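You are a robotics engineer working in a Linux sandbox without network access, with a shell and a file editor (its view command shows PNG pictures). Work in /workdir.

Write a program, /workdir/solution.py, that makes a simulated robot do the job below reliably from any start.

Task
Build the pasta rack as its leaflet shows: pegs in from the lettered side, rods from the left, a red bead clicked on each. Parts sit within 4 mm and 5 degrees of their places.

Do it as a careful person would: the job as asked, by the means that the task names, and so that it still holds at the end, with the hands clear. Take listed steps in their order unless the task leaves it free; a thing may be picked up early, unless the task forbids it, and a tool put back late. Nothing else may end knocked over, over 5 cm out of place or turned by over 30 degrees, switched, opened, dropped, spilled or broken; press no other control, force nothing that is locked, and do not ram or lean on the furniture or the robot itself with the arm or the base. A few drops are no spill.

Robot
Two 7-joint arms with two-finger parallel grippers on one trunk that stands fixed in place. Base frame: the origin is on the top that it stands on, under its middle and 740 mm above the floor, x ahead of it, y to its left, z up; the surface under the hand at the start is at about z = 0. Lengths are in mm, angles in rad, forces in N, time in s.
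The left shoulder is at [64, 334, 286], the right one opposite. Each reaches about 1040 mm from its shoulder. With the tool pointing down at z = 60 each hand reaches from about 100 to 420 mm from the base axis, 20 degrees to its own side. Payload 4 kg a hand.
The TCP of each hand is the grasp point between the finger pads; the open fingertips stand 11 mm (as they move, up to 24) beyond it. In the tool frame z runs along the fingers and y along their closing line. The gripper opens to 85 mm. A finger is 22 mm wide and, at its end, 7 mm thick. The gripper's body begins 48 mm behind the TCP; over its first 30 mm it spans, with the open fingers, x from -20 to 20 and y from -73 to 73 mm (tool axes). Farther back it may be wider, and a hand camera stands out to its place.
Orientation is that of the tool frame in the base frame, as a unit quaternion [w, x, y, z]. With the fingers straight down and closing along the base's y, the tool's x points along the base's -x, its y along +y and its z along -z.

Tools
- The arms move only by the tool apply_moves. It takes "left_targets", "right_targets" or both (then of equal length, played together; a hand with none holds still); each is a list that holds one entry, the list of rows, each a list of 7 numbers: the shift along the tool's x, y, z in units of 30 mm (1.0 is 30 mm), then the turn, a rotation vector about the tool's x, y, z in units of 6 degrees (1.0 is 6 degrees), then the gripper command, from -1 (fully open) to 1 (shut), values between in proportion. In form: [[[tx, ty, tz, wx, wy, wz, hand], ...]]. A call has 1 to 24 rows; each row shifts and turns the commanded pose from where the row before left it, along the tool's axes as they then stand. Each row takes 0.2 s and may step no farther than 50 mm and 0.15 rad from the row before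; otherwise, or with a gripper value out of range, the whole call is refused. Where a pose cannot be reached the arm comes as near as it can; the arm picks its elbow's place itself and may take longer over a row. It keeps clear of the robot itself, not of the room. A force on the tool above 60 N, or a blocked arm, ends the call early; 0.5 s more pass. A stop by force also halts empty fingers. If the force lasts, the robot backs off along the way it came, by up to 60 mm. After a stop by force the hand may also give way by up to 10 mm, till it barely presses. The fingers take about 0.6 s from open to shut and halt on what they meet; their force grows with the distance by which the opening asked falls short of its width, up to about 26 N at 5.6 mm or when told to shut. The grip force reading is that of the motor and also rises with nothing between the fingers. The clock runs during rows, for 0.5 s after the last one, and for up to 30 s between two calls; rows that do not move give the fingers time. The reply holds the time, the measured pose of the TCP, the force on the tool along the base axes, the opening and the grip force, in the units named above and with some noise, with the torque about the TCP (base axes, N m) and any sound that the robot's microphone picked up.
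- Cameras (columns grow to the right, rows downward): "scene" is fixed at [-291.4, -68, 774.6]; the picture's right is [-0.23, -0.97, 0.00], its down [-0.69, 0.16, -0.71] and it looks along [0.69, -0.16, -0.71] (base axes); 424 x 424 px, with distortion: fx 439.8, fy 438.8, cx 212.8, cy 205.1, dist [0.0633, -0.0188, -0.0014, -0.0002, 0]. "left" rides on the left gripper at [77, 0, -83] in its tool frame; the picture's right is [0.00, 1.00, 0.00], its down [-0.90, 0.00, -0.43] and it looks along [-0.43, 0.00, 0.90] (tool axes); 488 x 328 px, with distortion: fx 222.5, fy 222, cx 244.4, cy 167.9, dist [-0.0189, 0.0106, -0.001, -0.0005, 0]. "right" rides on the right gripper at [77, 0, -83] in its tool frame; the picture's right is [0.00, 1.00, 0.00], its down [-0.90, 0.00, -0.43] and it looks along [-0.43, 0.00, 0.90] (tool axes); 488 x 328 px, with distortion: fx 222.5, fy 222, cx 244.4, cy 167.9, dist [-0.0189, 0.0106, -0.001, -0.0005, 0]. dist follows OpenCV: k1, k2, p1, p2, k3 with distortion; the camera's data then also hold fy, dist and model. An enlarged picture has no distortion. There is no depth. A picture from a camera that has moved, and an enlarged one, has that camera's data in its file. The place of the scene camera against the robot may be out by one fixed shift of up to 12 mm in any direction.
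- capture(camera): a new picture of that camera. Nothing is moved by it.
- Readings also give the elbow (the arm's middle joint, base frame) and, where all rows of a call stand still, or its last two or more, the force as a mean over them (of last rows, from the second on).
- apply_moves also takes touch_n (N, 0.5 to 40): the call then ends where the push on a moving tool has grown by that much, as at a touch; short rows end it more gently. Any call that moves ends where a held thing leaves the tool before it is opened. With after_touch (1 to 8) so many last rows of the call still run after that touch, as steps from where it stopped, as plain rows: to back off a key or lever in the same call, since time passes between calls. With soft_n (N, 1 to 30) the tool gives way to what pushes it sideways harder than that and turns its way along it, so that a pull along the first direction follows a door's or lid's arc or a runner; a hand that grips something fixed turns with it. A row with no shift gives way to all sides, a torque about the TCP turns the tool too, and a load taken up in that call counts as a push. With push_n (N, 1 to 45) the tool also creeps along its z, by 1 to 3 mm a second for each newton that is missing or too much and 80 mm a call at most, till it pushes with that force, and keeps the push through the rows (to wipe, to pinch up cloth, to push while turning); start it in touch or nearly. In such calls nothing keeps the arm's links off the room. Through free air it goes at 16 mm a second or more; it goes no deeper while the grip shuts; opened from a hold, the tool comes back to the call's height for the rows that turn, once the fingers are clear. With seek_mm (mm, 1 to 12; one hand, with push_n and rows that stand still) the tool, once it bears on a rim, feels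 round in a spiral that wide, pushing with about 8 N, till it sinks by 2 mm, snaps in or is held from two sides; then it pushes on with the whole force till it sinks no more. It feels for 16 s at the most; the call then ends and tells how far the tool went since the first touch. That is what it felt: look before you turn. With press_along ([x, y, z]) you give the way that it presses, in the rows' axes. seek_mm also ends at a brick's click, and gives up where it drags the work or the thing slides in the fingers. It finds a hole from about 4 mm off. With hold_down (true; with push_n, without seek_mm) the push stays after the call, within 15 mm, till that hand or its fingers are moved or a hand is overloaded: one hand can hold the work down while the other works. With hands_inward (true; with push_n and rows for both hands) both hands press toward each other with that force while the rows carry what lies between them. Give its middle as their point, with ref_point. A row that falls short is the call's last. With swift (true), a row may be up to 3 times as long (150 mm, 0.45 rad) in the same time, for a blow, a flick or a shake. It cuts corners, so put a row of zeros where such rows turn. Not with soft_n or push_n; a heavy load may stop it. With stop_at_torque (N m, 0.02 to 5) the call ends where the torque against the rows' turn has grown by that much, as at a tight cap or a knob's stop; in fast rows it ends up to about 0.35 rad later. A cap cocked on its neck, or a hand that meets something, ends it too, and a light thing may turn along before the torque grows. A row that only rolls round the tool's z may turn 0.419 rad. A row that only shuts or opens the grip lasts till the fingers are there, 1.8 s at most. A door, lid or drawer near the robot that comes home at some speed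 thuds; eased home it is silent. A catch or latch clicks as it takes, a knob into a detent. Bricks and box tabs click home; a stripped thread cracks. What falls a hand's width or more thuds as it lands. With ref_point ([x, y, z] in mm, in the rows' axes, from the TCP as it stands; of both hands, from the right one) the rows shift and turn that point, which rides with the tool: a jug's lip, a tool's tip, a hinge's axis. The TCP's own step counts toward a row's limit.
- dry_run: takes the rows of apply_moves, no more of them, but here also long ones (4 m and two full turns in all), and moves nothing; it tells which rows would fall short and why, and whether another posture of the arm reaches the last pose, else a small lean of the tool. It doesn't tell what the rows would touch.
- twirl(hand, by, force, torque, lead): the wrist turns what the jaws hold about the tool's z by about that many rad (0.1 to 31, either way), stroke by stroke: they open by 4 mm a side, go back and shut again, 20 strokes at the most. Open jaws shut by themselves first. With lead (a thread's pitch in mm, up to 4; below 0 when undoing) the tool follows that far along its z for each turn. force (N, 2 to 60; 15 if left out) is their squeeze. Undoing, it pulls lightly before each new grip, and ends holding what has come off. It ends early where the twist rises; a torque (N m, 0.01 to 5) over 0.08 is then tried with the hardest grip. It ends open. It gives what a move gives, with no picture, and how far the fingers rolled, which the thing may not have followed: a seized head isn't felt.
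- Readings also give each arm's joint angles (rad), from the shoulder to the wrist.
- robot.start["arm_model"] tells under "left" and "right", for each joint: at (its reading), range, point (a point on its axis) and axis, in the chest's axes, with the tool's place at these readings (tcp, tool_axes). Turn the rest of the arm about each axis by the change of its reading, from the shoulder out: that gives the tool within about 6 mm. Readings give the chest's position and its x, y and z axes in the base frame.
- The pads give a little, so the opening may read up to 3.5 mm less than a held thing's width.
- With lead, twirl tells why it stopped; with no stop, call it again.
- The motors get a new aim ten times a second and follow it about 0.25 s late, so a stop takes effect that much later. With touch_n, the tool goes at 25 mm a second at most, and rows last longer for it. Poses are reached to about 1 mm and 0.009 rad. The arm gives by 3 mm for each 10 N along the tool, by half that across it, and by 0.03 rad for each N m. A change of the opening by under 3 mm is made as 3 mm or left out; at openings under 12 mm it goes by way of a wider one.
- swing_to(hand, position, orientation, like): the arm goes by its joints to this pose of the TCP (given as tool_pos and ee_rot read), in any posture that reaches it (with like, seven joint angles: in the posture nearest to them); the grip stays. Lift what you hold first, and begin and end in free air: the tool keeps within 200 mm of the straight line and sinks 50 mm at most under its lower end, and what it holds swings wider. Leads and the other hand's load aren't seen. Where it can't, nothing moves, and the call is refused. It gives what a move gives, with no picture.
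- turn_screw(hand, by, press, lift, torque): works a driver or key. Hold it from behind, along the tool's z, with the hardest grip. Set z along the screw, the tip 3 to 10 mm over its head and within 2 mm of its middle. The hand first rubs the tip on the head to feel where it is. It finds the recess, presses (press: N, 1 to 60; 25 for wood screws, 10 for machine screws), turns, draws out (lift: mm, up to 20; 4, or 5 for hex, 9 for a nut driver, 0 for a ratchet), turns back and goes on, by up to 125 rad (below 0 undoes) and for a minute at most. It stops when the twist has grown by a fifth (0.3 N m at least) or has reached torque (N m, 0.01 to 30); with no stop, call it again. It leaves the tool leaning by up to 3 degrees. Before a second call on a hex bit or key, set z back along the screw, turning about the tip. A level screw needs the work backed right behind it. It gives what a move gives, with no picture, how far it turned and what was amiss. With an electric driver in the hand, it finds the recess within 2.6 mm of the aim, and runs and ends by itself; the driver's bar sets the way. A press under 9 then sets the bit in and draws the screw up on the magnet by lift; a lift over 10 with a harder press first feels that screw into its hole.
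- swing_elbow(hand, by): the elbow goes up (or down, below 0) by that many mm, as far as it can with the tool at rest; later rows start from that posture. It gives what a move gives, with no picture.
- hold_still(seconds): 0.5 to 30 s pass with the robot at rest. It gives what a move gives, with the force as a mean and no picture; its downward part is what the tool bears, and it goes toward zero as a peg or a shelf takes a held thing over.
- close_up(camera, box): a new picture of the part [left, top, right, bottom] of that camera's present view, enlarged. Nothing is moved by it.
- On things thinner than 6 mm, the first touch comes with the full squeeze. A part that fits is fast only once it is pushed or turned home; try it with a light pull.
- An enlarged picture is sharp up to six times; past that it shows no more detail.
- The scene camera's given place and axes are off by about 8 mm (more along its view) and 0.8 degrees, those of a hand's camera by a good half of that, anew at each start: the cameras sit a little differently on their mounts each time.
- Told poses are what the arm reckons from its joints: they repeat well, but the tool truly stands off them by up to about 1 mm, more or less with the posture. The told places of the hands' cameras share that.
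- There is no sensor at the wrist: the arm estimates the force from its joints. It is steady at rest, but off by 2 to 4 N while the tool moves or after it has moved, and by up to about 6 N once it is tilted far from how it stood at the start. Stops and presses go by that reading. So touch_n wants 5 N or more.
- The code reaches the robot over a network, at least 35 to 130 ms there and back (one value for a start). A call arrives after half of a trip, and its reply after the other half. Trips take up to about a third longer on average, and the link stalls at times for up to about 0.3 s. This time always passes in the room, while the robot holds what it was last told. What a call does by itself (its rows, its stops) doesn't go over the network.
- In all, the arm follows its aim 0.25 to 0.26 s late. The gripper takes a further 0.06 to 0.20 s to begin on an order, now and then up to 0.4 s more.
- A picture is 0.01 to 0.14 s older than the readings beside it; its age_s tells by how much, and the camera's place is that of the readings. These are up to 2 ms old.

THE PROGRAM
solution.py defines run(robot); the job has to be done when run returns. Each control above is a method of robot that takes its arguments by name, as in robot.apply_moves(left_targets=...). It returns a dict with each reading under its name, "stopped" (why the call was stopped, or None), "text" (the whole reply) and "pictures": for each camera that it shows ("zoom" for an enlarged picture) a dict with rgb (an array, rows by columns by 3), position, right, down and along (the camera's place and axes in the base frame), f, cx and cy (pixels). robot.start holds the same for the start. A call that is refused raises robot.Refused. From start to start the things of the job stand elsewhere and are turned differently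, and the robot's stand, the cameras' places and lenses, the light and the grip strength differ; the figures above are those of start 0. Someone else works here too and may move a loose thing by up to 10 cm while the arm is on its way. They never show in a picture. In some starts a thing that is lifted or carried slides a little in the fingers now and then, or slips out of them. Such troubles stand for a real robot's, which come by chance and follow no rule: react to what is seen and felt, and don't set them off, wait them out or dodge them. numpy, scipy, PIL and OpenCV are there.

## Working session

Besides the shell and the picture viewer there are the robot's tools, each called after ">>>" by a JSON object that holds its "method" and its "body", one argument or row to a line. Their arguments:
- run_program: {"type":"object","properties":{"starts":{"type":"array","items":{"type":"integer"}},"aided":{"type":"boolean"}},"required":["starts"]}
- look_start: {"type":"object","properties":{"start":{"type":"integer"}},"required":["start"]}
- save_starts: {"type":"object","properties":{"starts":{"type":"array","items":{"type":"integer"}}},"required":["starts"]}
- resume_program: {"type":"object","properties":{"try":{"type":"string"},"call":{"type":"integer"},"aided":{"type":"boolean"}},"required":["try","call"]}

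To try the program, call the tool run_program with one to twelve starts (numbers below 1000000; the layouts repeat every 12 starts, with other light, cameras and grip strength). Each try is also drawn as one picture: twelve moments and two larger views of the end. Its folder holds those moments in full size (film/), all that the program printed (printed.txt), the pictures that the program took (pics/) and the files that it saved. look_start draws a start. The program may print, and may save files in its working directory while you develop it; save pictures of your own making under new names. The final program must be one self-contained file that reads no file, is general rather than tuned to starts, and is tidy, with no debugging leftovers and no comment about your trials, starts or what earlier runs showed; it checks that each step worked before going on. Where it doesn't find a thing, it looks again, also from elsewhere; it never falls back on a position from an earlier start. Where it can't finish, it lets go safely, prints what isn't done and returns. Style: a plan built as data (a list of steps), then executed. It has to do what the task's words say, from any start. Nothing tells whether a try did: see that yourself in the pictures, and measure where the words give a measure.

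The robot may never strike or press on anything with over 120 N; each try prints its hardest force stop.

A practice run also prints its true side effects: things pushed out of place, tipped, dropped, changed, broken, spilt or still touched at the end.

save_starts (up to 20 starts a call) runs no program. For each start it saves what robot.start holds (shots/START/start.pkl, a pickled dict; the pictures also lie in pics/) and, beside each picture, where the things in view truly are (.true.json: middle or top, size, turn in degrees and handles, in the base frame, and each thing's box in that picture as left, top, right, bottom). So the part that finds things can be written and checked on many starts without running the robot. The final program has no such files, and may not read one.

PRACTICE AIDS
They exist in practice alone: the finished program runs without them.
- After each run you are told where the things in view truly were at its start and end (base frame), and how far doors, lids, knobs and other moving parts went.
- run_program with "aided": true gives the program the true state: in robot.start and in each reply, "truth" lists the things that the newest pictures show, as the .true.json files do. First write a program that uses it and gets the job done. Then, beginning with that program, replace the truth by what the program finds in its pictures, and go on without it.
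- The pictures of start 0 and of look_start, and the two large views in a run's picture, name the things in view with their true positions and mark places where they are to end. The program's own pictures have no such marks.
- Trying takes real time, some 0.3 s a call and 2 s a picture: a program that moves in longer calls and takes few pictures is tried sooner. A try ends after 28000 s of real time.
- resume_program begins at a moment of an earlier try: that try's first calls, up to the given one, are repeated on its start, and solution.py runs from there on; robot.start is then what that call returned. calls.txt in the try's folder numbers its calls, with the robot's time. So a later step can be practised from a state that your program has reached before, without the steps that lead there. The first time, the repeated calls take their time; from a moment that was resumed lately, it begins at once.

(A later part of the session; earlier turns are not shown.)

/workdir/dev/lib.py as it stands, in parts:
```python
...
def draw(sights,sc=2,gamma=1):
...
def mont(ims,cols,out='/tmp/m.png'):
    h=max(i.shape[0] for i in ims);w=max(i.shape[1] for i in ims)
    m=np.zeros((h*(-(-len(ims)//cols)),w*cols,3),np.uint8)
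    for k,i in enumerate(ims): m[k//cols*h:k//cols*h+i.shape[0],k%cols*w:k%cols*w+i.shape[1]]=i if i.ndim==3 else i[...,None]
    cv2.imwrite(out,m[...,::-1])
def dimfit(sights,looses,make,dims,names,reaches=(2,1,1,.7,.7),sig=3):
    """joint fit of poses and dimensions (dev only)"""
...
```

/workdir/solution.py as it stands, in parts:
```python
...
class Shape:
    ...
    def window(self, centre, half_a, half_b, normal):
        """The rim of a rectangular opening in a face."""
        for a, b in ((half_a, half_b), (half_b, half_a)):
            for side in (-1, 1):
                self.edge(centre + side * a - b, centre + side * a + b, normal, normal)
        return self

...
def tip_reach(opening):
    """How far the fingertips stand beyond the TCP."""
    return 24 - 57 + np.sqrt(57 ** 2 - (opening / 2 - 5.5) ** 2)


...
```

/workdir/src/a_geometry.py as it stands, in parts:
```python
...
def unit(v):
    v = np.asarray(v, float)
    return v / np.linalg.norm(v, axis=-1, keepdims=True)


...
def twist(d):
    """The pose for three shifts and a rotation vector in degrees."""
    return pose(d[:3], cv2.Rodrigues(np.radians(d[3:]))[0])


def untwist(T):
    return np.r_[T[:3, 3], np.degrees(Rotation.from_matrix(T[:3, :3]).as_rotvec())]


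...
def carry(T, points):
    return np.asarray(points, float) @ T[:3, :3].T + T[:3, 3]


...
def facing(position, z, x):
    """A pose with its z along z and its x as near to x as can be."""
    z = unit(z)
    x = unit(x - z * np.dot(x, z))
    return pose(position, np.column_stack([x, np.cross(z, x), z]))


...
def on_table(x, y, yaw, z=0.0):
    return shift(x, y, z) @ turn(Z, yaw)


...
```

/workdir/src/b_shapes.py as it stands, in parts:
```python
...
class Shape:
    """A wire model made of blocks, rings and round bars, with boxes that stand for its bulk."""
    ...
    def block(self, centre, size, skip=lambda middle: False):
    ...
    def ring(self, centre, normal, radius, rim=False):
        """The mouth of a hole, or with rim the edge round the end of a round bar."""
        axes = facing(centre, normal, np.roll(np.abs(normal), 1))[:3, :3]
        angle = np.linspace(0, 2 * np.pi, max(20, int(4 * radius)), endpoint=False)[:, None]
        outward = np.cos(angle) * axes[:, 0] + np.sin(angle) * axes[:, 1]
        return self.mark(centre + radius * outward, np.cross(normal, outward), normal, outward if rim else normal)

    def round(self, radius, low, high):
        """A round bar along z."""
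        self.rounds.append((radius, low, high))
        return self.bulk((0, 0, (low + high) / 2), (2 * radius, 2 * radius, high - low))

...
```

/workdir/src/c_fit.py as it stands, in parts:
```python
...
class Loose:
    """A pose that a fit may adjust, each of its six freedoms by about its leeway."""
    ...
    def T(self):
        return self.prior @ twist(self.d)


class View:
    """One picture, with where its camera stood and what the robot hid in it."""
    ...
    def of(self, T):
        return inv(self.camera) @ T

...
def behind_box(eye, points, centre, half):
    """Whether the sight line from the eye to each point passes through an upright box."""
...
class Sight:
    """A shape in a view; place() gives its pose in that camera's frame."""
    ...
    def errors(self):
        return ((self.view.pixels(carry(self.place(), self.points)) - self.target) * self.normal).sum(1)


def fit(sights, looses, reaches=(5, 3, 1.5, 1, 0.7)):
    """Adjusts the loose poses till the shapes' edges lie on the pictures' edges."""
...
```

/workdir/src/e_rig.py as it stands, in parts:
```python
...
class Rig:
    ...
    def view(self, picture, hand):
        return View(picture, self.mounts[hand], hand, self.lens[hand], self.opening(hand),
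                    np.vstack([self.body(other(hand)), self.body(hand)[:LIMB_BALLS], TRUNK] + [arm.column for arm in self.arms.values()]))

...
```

View /tmp/m.png

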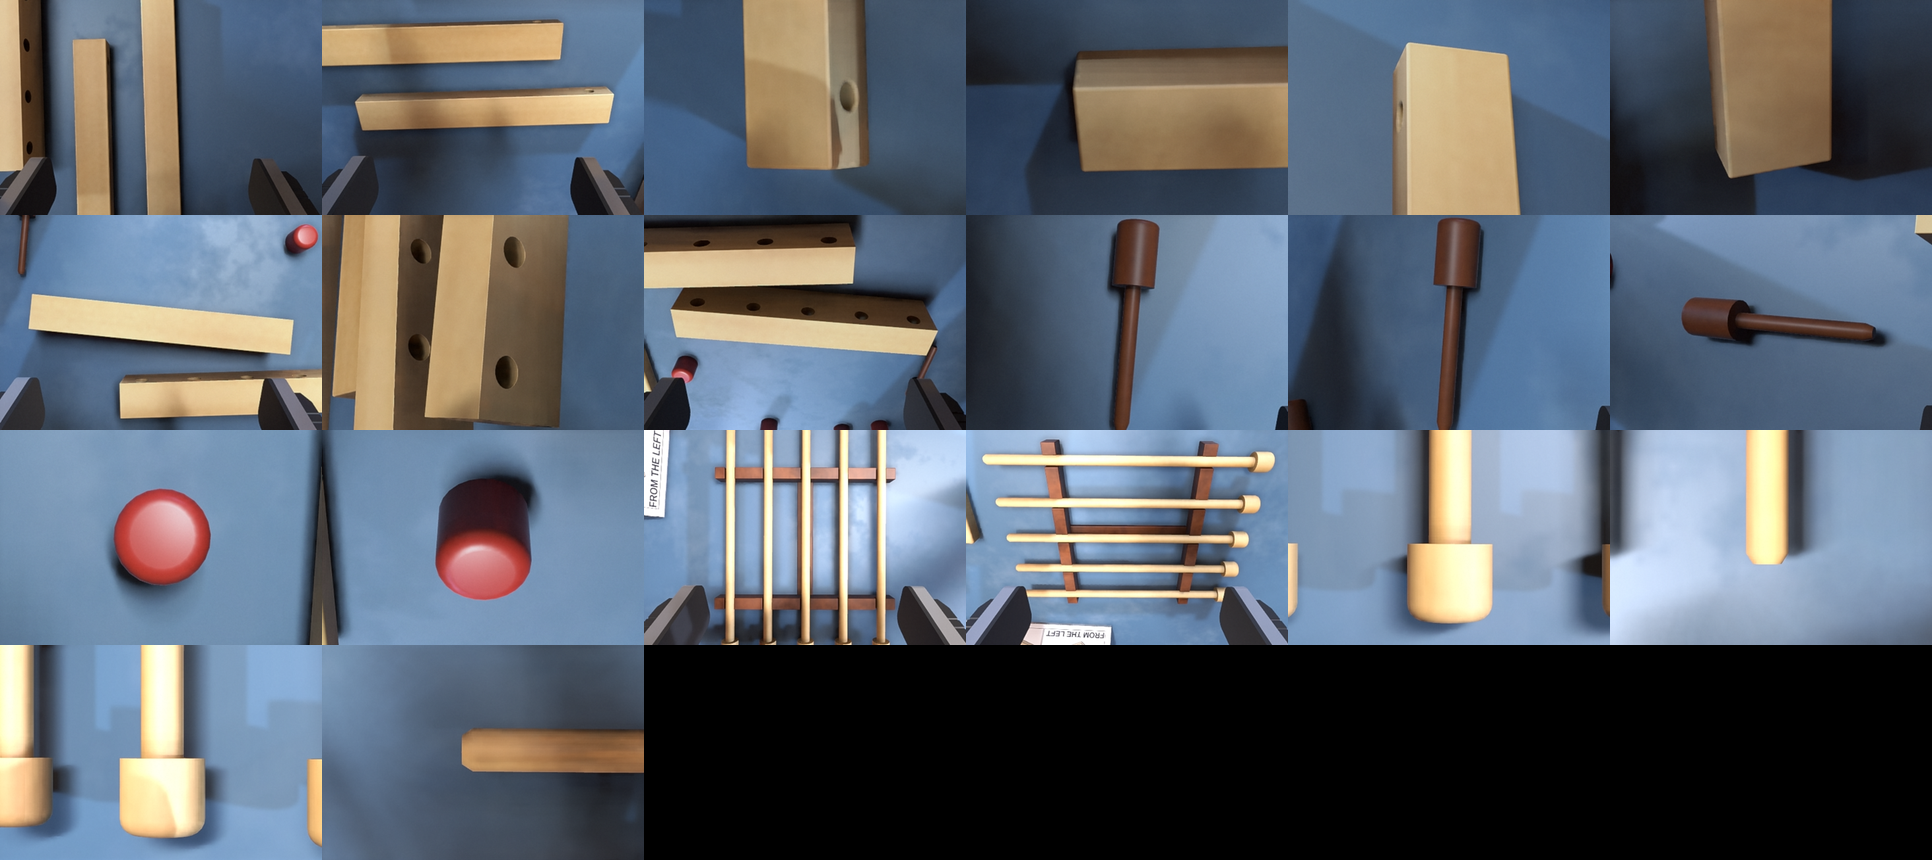

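```bash
cd /workdir; cat >> dev/lib.py <<'EOF'
def vload(d):
    v=View.__new__(View); v.__dict__.update(d); v.mount=Loose(d['mount'],[0]*6); v.slack=Loose(np.eye(4),(0.3,0.3,0.3,.06,.06,.06)); return v
EOF
cat > dev/dims.py <<'EOF'
exec(open('/workdir/dev/lib.py').read())
data=pickle.load(open('runs/006_start10/data.pkl','rb'))
def mk_post(d):
    s=Shape(2).block((0,0,d[2]/2),d[:3])
    for k in (-1,1): s.ring(np.array([0,k*d[1]/2,d[3]]),k*Y,d[4])
    return {'k':s}
def mk_bar(d):
    s=Shape(2).block((0,0,d[2]/2),d[:3])
    for y in range(-2,3):
        for k in (-1,1): s.ring(np.array([k*d[0]/2,y*d[3],d[4]]),k*X,d[5])
    return {'k':s}
def mk_pin(d):
    R,H,r,L,R2,r2=d
    s=Shape(1.5).round(R,-H,0).round(r,0,L)
    return {'k':s.ring(0*Z,Z,R,True).ring(-H*Z,-Z,R2,True).ring(L*Z,Z,r2,True)}
def mk_bead(d):
    return {'k':Shape(1.5).round(d[0],0,d[1]).ring(0*Z,-Z,d[0],True).ring(d[1]*Z,Z,d[2],True)}
ims=[]
for kind,make,dims,names,lee in [('post',mk_post,[18,30,230,21,3.6],'x y L hz hr',(0,3,3,1,0,0)),('bar',mk_bar,[28,210,43,42,32,5.5],'x y z pitch hz hr',(3,3,0,0,0,1)),
   ('peg',mk_pin,[8,24,3.2,54,7,2],'R H r L R2 r2',(2,3,3,1,2,0)),('rod',mk_pin,[10,19,5,270,7,3.5],'R H r L R2 r2',(2,3,3,1,1,0)),('bead',mk_bead,[11,20,10.2],'R L R2',(3,3,0,0,0,0))]:
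    D=[d for d in data if d[0]==kind]; P=Loose(D[0][1],lee); S=[]
    for _,_,d in D:
        v=vload(d); s=Sight(v,make(dims)['k'],lambda v=v:v.of(P.T)); s.key='k'; S.append(s)
    print(kind,fit(S,[P],(4,3,2)))
    dimfit(S,[P]+[s.view.slack for s in S],make,dims,names.split(),(3,2,2,1,1,.7)); print(P.d,P.T[:3,3],[round(s.support,2) for s in S])
    ims+=[draw([s],1) for s in S[-3:]]
mont(ims,4)
EOF
python3 dev/dims.py
```

```text
post 0.6903154029360353
support 0.985889723581565
  x 16.76 +- 0.25
  y 29.88 +- 0.12
  L 228.89 +- 0.40
  hz 19.03 +- 0.57
  hr 4.30 +- 0.36
[ 0.   -0.56  0.54 -0.11  0.    0.  ] [ 517.57 -122.59    9.  ] [1.0, 0.98, 0.96, 1.0, 0.97, 1.0]
bar 0.7779192276202239
support 0.9586510451739294
  x 28.22 +- 0.14
  y 209.97 +- 0.44
  z 42.47 +- 0.21
  pitch 44.02 +- 0.16
  hz 30.75 +- 0.31
  hr 5.44 +- 0.16
[ 0.34 -1.    0.    0.    0.    0.29] [ 334.24 -256.03    0.  ] [1.0, 0.98, 0.93]
peg 0.8107043312347897
support 0.9469244666773864
  R 7.98 +- 0.12
  H 23.97 +- 0.79
  r 2.97 +- 0.08
  L 54.31 +- 0.42
  R2 6.78 +- 2.69
  r2 1.85 +- 0.43
[-0.93 -0.03  0.67  0.28  0.37  0.  ] [ 234.72 -378.72    7.07] [0.94, 0.99, 0.91]
rod 0.9369024790495805
support 0.9654825965791827
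  R 9.97 +- 0.13
  H 19.00 +- 3.00
  r 4.91 +- 0.06
  L 271.21 +- 0.51
  R2 7.00 +- 3.00
  r2 2.73 +- 2.90
[-0.41 -1.31 -0.94 -0.47  0.11  0.  ] [350.31 518.84  18.59] [0.99, 0.94, 0.97, 0.98, 0.97, 1.0]
bead 0.5600000143051147
support 0.9689922332763672
  R 11.06 +- 0.21
  L 18.08 +- 0.59
  R2 10.84 +- 0.13
[-0.33 -0.86  0.    0.    0.    0.  ] [ 256.67 -128.86    0.  ] [1.0, 0.95]
```

View /tmp/m.png

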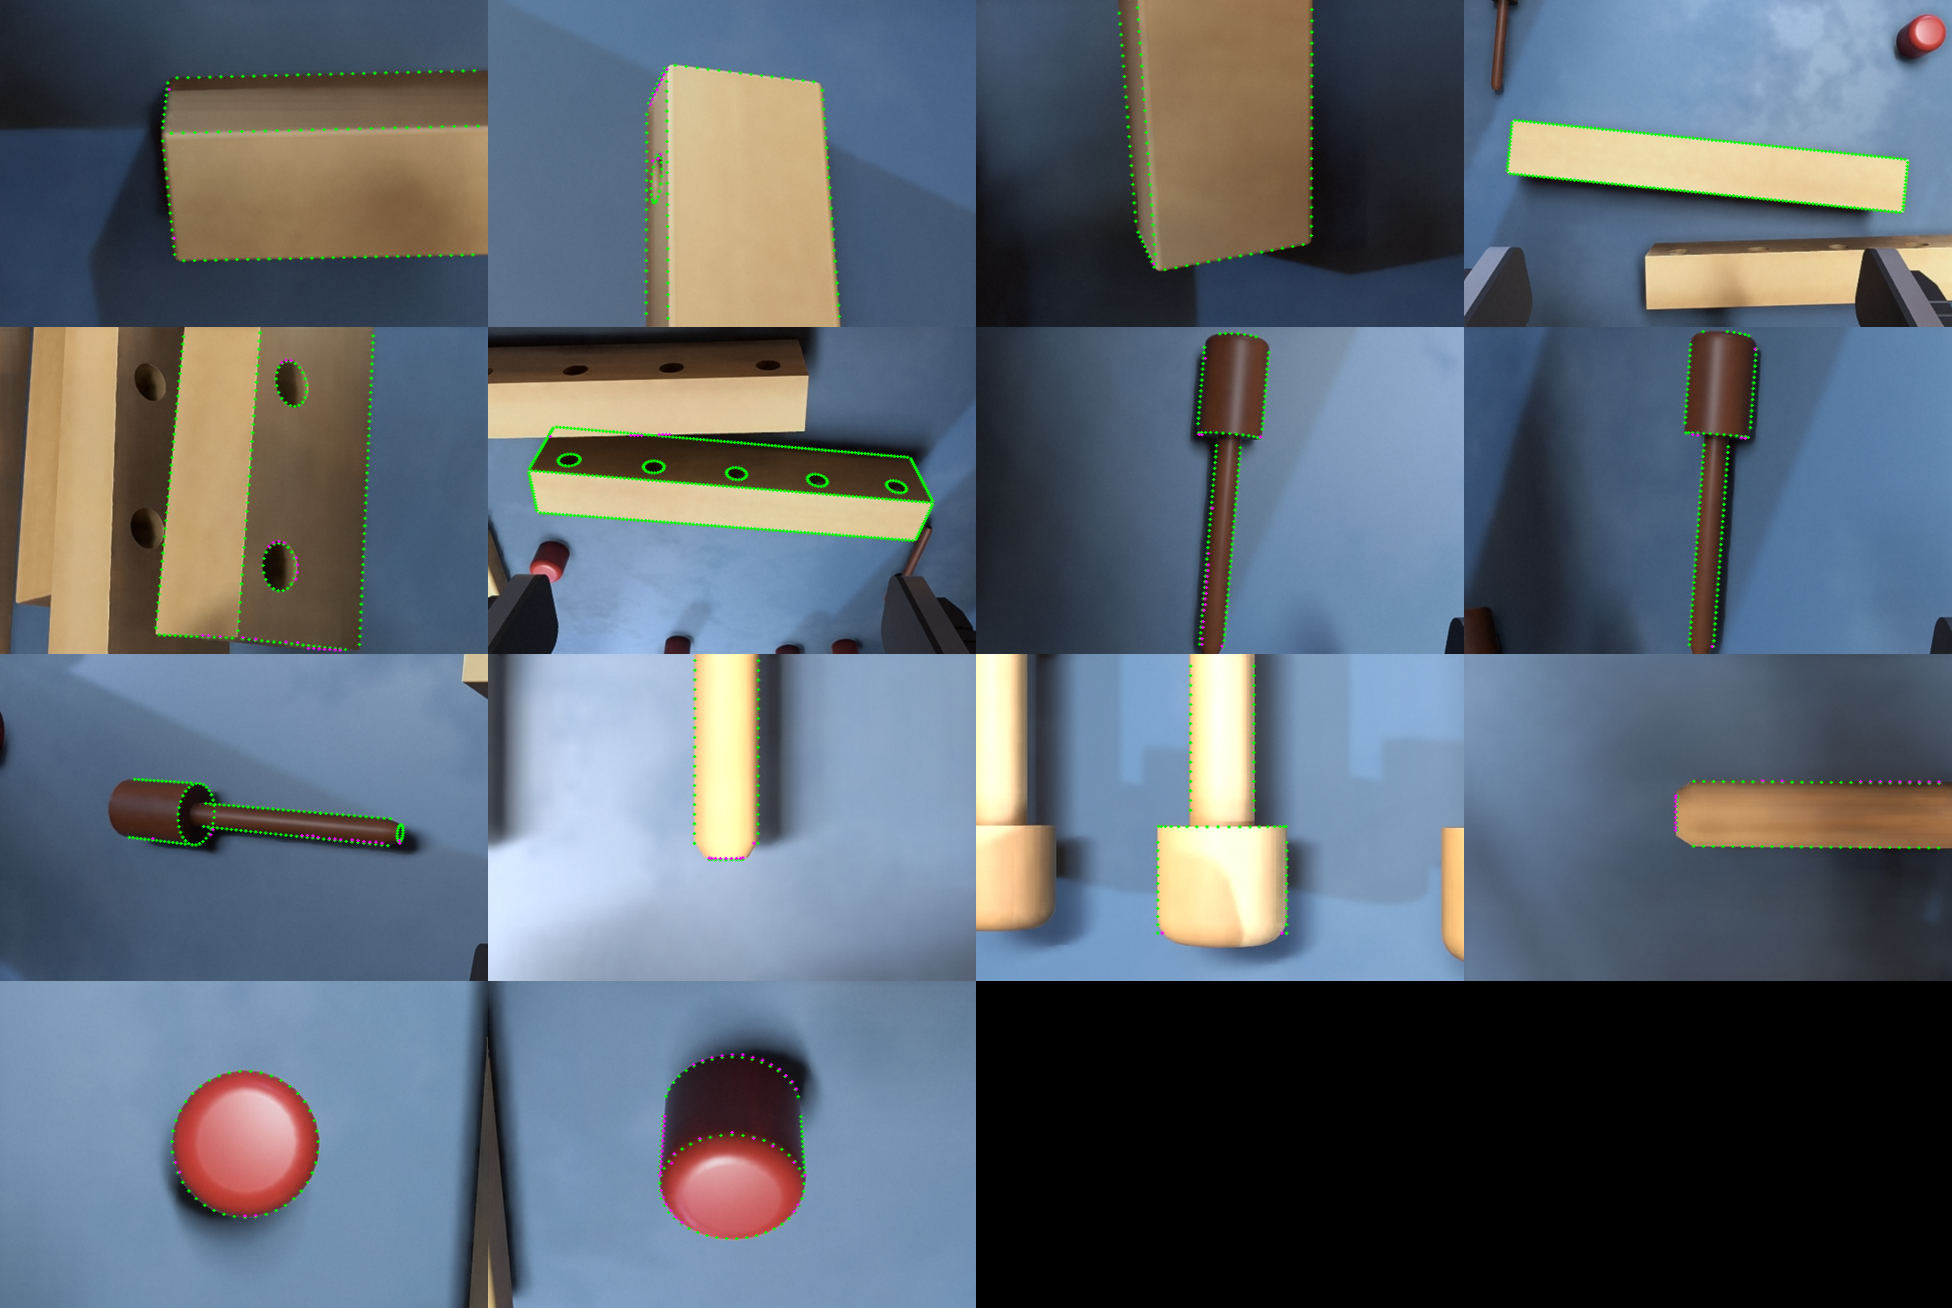

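```bash
cd /workdir; cat > src/b_shapes.py <<'EOF'


# ------------------------------------------------------------------ the parts' shapes

class Shape:
    """A wire model of blocks, holes and turned parts, with boxes that stand for its bulk.

    Each of its marks is a point on an edge: place, tangent, the normals of the two faces that
    meet there, the edge's rounding, whether it shows only in outline, and the edge's number.
    """

    def __init__(self, spacing=3.0):
        self.spacing, self.boxes, self.solid, self.rounds = spacing, [], [], []
        self.marks, self.flanks = np.zeros((0, 15)), np.zeros((0, 5))

    def mark(self, points, tangents, side_a, side_b, rounding=0.0, smooth=False):
        number = self.marks[-1, 14] + 1 if len(self.marks) else 0
        columns = [np.broadcast_to(c, points.shape) for c in (points, tangents, side_a, side_b, (rounding, smooth, number))]
        self.marks = np.vstack([self.marks, np.hstack(columns)])
        return self

    def edge(self, a, b, side_a, side_b, rounding=0.0):
        count = max(4, int(np.linalg.norm(b - a) / self.spacing))
        shares = (np.arange(count)[:, None] + 0.8) / (count + 0.6)
        return self.mark(a + (b - a) * shares, unit(b - a), side_a, side_b, rounding)

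    def bulk(self, centre, size):
        self.boxes.append((np.array(centre, float), np.array(size, float) / 2))
        return self

    def block(self, centre, size, rounding=0.0, skip=lambda middle: False):
        centre, half = self.bulk(centre, size).boxes[-1]
        self.solid.append((centre, half - rounding - 0.1))
        for k, a, b in itertools.product(range(3), (-1, 1), (-1, 1)):
            along, side_a, side_b = np.eye(3)[k], a * np.eye(3)[(k + 1) % 3], b * np.eye(3)[(k + 2) % 3]
            middle = centre + (half - rounding) * (side_a + side_b)
            if not skip(middle):
                self.edge(middle - half * along, middle + half * along, side_a, side_b, rounding)
        return self

    def window(self, centre, half_a, half_b, normal):
        """The rim of a rectangular opening in a face."""
        for (a, b), side in itertools.product(((half_a, half_b), (half_b, half_a)), (-1, 1)):
            self.edge(centre + side * a - b, centre + side * a + b, normal, normal)
        return self

    def hole(self, centre, normal, radius):
        outward = circle(radius) @ facing(centre, normal, np.roll(np.abs(normal), 1))[:3, :3].T
        return self.mark(centre + radius * outward, np.cross(normal, outward), normal, normal)

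    def turned(self, profile):
        """A part turned about z; profile holds (radius, z, sharp) from its lower to its upper end."""
        points = np.array([(0, profile[0][1])] + [p[:2] for p in profile] + [(0, profile[-1][1])], float)
        normals = unit(np.diff(points, axis=0)[:, ::-1] * (1, -1))
        for k, (radius, z, sharp) in enumerate(profile):
            outward = circle(radius)
            faces = [n[0] * outward + n[1] * Z for n in normals[k:k + 2]]
            if normals[k, 0] * normals[k + 1, 1] > normals[k, 1] * normals[k + 1, 0]:
                self.mark(radius * outward + z * Z, np.cross(Z, outward), *faces, smooth=not sharp)
        for k, (a, b, normal) in enumerate(zip(points, points[1:], normals)):
            if normal[0] > 0.1:
                count = int(np.linalg.norm(b - a) / self.spacing) + 2
                line = a + (b - a) * (np.arange(count)[:, None] + 0.5) / count
                self.flanks = np.vstack([self.flanks, np.column_stack([line, np.tile((*normal, -1 - k), (count, 1))])])
        return self

    def round_bulk(self, radius, low, high):
        self.rounds.append((radius, low, high))
        return self.bulk((0, 0, (low + high) / 2), (2 * radius, 2 * radius, high - low))

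    def outline(self, eye):
        """Points, tangents and edge numbers of all that shows from the eye."""
        marks = self.marks
        to_eye = unit(eye - marks[:, :3])
        a, b = marks[:, 6:9], marks[:, 9:12]
        facing_a, facing_b = (to_eye * a).sum(1), (to_eye * b).sum(1)
        rim = facing_a * facing_b < 0
        outward = unit(np.where(rim[:, None], a * np.abs(facing_b)[:, None] + b * np.abs(facing_a)[:, None], a + b))
        shows = rim | ((np.minimum(facing_a, facing_b) > 0.15) & (marks[:, 13] == 0))
        parts = [np.column_stack([marks[:, :3] + marks[:, 12:13] * outward, marks[:, 3:6], marks[:, 14]])[shows]]
        radius, z, across, along, number = self.flanks.T
        cosine = (radius - along * (eye[2] - z) / across) / max(np.hypot(eye[0], eye[1]), 1e-6)
        for side in (-1, 1):
            angle = np.arctan2(eye[1], eye[0]) + side * np.arccos(np.clip(cosine, -1, 1))
            c, s = np.cos(angle), np.sin(angle)
            parts.append(np.column_stack([radius * c, radius * s, z, -along * c, -along * s, across,
                                          number + side / 4])[np.abs(cosine) < 1])
        marks = np.vstack(parts)
        points, keep = marks[:, :3], np.ones(len(marks), bool)
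        for centre, half in self.solid:
            keep &= ~behind_box(eye, points, centre, half)
        for radius, low, high in self.rounds:
            for z in np.linspace(low + 3, high - 0.3, 6):
                share = (z - eye[2]) / (points[:, 2] - eye[2] + 1e-9)
                crossing = eye[:2] + share[:, None] * (points[:, :2] - eye[:2])
                keep &= ~((share > 0) & (share < 0.97) & (np.linalg.norm(crossing, axis=1) < radius - 0.5))
        return points[keep], marks[keep, 3:6], marks[keep, 6]


def circle(radius):
    angle = np.linspace(0, 2 * np.pi, max(20, int(4 * radius)), endpoint=False)
    return np.column_stack([np.cos(angle), np.sin(angle), 0 * angle])


def corners(shape):
    signs = np.array(list(itertools.product((-1, 1), repeat=3)))
    return np.vstack([centre + half * signs for centre, half in shape.boxes])


def tip_reach(opening):
    """How far the fingertips stand beyond the TCP."""
    return 24 - 57 + np.sqrt(57 ** 2 - (opening / 2 - 5.5) ** 2)


def finger_shape(opening):
    shape, tip, pad = Shape().bulk((0, 0, -75), (40, 84, 54)), tip_reach(opening), opening / 2
    for side in (-1, 1):
        shape.bulk((0, side * (pad + 4), tip - 19), (22, 8, 40))
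        shape.bulk((0, side * (pad + 8), tip - 24), (22, 16, 38))
        shape.bulk((0, side * (pad + 20), tip - 46), (38, 40, 22))
        shape.bulk((0, side * (pad / 2 + 40), tip - 72), (38, 80 - pad, 34))
    return shape
EOF
cat > src/b_shapes2.py <<'EOF'


PLATE, SOCKET_X, SOCKET_TOP, SOCKET_SIDE, PEG_Z = 18.0, 115.0, 54.0, 27.0, 39.0
POST_LENGTH, POST_HOLE = 230.0, 20.0
BAR_HEIGHT, BAR_SIDE, BAR_HOLE_Z, BAR_SINK = 43.0, 14.0, 31.0, 20.0
BAR_HOLES = (-88.0, -44.0, 0.0, 44.0, 88.0)
PEG_HEAD, PEG_SHANK, ROD_HEAD, ROD_SHAFT, BEAD_LENGTH = 24.0, 54.0, 18.0, 271.0, 21.0


def foot_shape(rounding=1.5, socket_rounding=0.5):
    shape = Shape().block((0, 0, PLATE / 2), (300, 130, PLATE), rounding)
    for x in (-SOCKET_X, SOCKET_X):
        shape.block((x, 0, (PLATE + SOCKET_TOP) / 2), (42, 2 * SOCKET_SIDE, SOCKET_TOP - PLATE), socket_rounding,
                    skip=lambda middle: middle[2] < PLATE + 2)
        shape.window(np.array([x, 0, SOCKET_TOP - 0.2]), 9.35 * X, 15.3 * Y, Z)
        for side in (-1, 1):
            shape.hole(np.array([x, side * SOCKET_SIDE, PEG_Z]), side * Y, 3.6)
    return shape


def post_shape(rounding=1.0):
    shape = Shape().block((0, 0, POST_LENGTH / 2), (18, 30, POST_LENGTH), rounding)
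    for side in (-1, 1):
        shape.hole(np.array([0, side * 15, POST_HOLE]), side * Y, 4.2)
    return shape


def bar_shape():
    shape = Shape().block((0, 0, BAR_HEIGHT / 2), (2 * BAR_SIDE, 210, BAR_HEIGHT))
    for y, side in itertools.product(BAR_HOLES, (-1, 1)):
        shape.hole(np.array([side * BAR_SIDE, y, BAR_HOLE_Z]), side * X, 5.45)
    return shape


def pin_shape(head_radius, head, dome, radius, length, tip_radius, chamfer, spacing):
    """A peg or rod along z, with its origin where the head meets the shaft."""
    profile = [(head_radius - dome, -head, 0), (head_radius - 0.3 * dome, 0.3 * dome - head, 0), (head_radius, dome - head, 0),
               (head_radius, 0, 1), (radius, 0, 0), (radius, length - chamfer, 0), (tip_radius, length, 0)]
    return Shape(spacing).turned(profile).round_bulk(head_radius, -head, 0).round_bulk(radius, 0, length)


def bead_shape():
    """A bead along z, with its origin in the mouth of its hole."""
    profile = [(11, 0, 1), (11, BEAD_LENGTH - 3, 0), (10.1, BEAD_LENGTH - 0.9, 0), (8, BEAD_LENGTH, 0)]
    return Shape(1.5).turned(profile).round_bulk(11, 0, BEAD_LENGTH)


SHAPES = {"foot": foot_shape(), "post": post_shape(), "bar": bar_shape(), "bead": bead_shape(),
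          "peg": pin_shape(8, PEG_HEAD, 2, 3, PEG_SHANK, 1.9, 3, 1.5),
          "rod": pin_shape(10, ROD_HEAD, 4, 5, ROD_SHAFT, 3, 2.5, 4)}


class Thing:
    """Something on the table: its kind, its shape and where it was last seen."""

    def __init__(self, kind, T, shape=None):
        self.kind, self.T, self.shape = kind, T, shape or SHAPES[kind]

    @property
    def middle(self):
        points = corners(self.shape)
        return carry(self.T, (points.min(0) + points.max(0)) / 2)
EOF
cat > dev/dims2.py <<'EOF'
exec(open('/workdir/dev/lib.py').read())
data=pickle.load(open('runs/006_start10/data.pkl','rb'))
def rms(S):
    e=np.concatenate([s.errors()/s.scale for s in S]); return np.minimum(np.abs(e),.5).mean().round(4)
ims=[]
for kind,lee,shapes in [('post',(0,3,3,1,0,0),[post_shape(r) for r in (.5,1,1.5,2)]),('bar',(3,3,0,0,0,1),None),('peg',(2,3,3,1,2,0),None),('rod',(2,3,3,1,1,0),None),('bead',(3,3,0,0,0,0),None)]:
  for sh in shapes or [SHAPES[kind]]:
    D=[d for d in data if d[0]==kind]; P=Loose(D[0][1],lee); S=[]
    for _,_,d in D:
        v=vload(d); S.append(Sight(v,sh,lambda v=v:v.of(P.T)))
    fit(S,[P],(4,3)); print(kind,fit(S,[P]+[s.view.slack for s in S]),rms(S),P.T[:3,3])
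  ims+=[draw([s],1) for s in S[-2:]]
mont(ims,4)
st,data=pickle.load(open('runs/005_start10/data.pkl','rb'))
for r,r2 in [(1,.5),(1.5,.5),(2,.5),(3,.5),(2,0),(2,1)]:
    foot=Loose(on_table(283.5,57.8,-93.8),(3,3,0,0,0,1))
    mounts={'left':Loose(twist(np.array([1.64,0.88,15.63,0.17,-0.35,-0.16])),(4,4,10,.5,.5,.5)),'right':Loose(twist(np.array([3.98,-0.74,-2.97,-0.36,0.15,-0.23])),(4,4,10,.5,.5,.5))}
    S=[];sh=foot_shape(r,r2)
    for tag,h,P,_ in data[7:]:
        v=View(P,mounts[h]); S.append(Sight(v,sh,lambda v=v: v.of(foot.T)))
    print(r,r2,fit(S,[foot]+list(mounts.values())+[s.view.slack for s in S],(2,1,.7)),rms(S),[untwist(m.T) for m in mounts.values()])
EOF
python3 dev/dims2.py
```

```text
post 0.8869091189687656 0.1847 [ 517.46 -121.51    9.  ]
post 0.9157467998160935 0.1567 [ 517.47 -121.66    9.  ]
post 0.8952357420541484 0.2063 [ 517.48 -121.8     9.  ]
post 0.8500653176355158 0.2177 [ 517.39 -121.89    9.  ]
bar 0.9544072923870435 0.1226 [ 334.27 -256.01    0.  ]
peg 0.930832865268691 0.105 [ 234.62 -378.72    7.06]
rod 0.9349736477033954 0.1763 [350.42 518.9   18.46]
bead 0.8166666885217031 0.212 [ 256.88 -128.96    0.  ]
1 0.5 0.9127667037639648 0.2065 [array([ 1.66,  1.21, 15.22,  0.23, -0.35, -0.17]), array([ 3.93, -0.35, -3.41, -0.3 ,  0.15, -0.23])]
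1.5 0.5 0.9362404083085668 0.2219 [array([ 1.62,  1.35, 15.32,  0.27, -0.36, -0.18]), array([ 3.96, -0.41, -3.32, -0.32,  0.14, -0.23])]
2 0.5 0.917122739283816 0.2346 [array([ 1.55,  1.33, 15.28,  0.27, -0.35, -0.21]), array([ 3.91, -0.44, -3.29, -0.33,  0.14, -0.25])]
3 0.5 0.8415162902607575 0.2352 [array([ 1.67,  1.41, 15.4 ,  0.3 , -0.38, -0.22]), array([ 3.91, -0.42, -3.28, -0.33,  0.14, -0.26])]
2 0 0.8700449881747871 0.2372 [array([ 1.29,  1.43, 15.09,  0.31, -0.32, -0.18]), array([ 3.88, -0.49, -3.4 , -0.32,  0.14, -0.24])]
2 1 0.9200014976449477 0.2448 [array([ 1.56,  1.25, 15.5 ,  0.25, -0.36, -0.21]), array([ 3.89, -0.37, -3.06, -0.31,  0.15, -0.25])]
```

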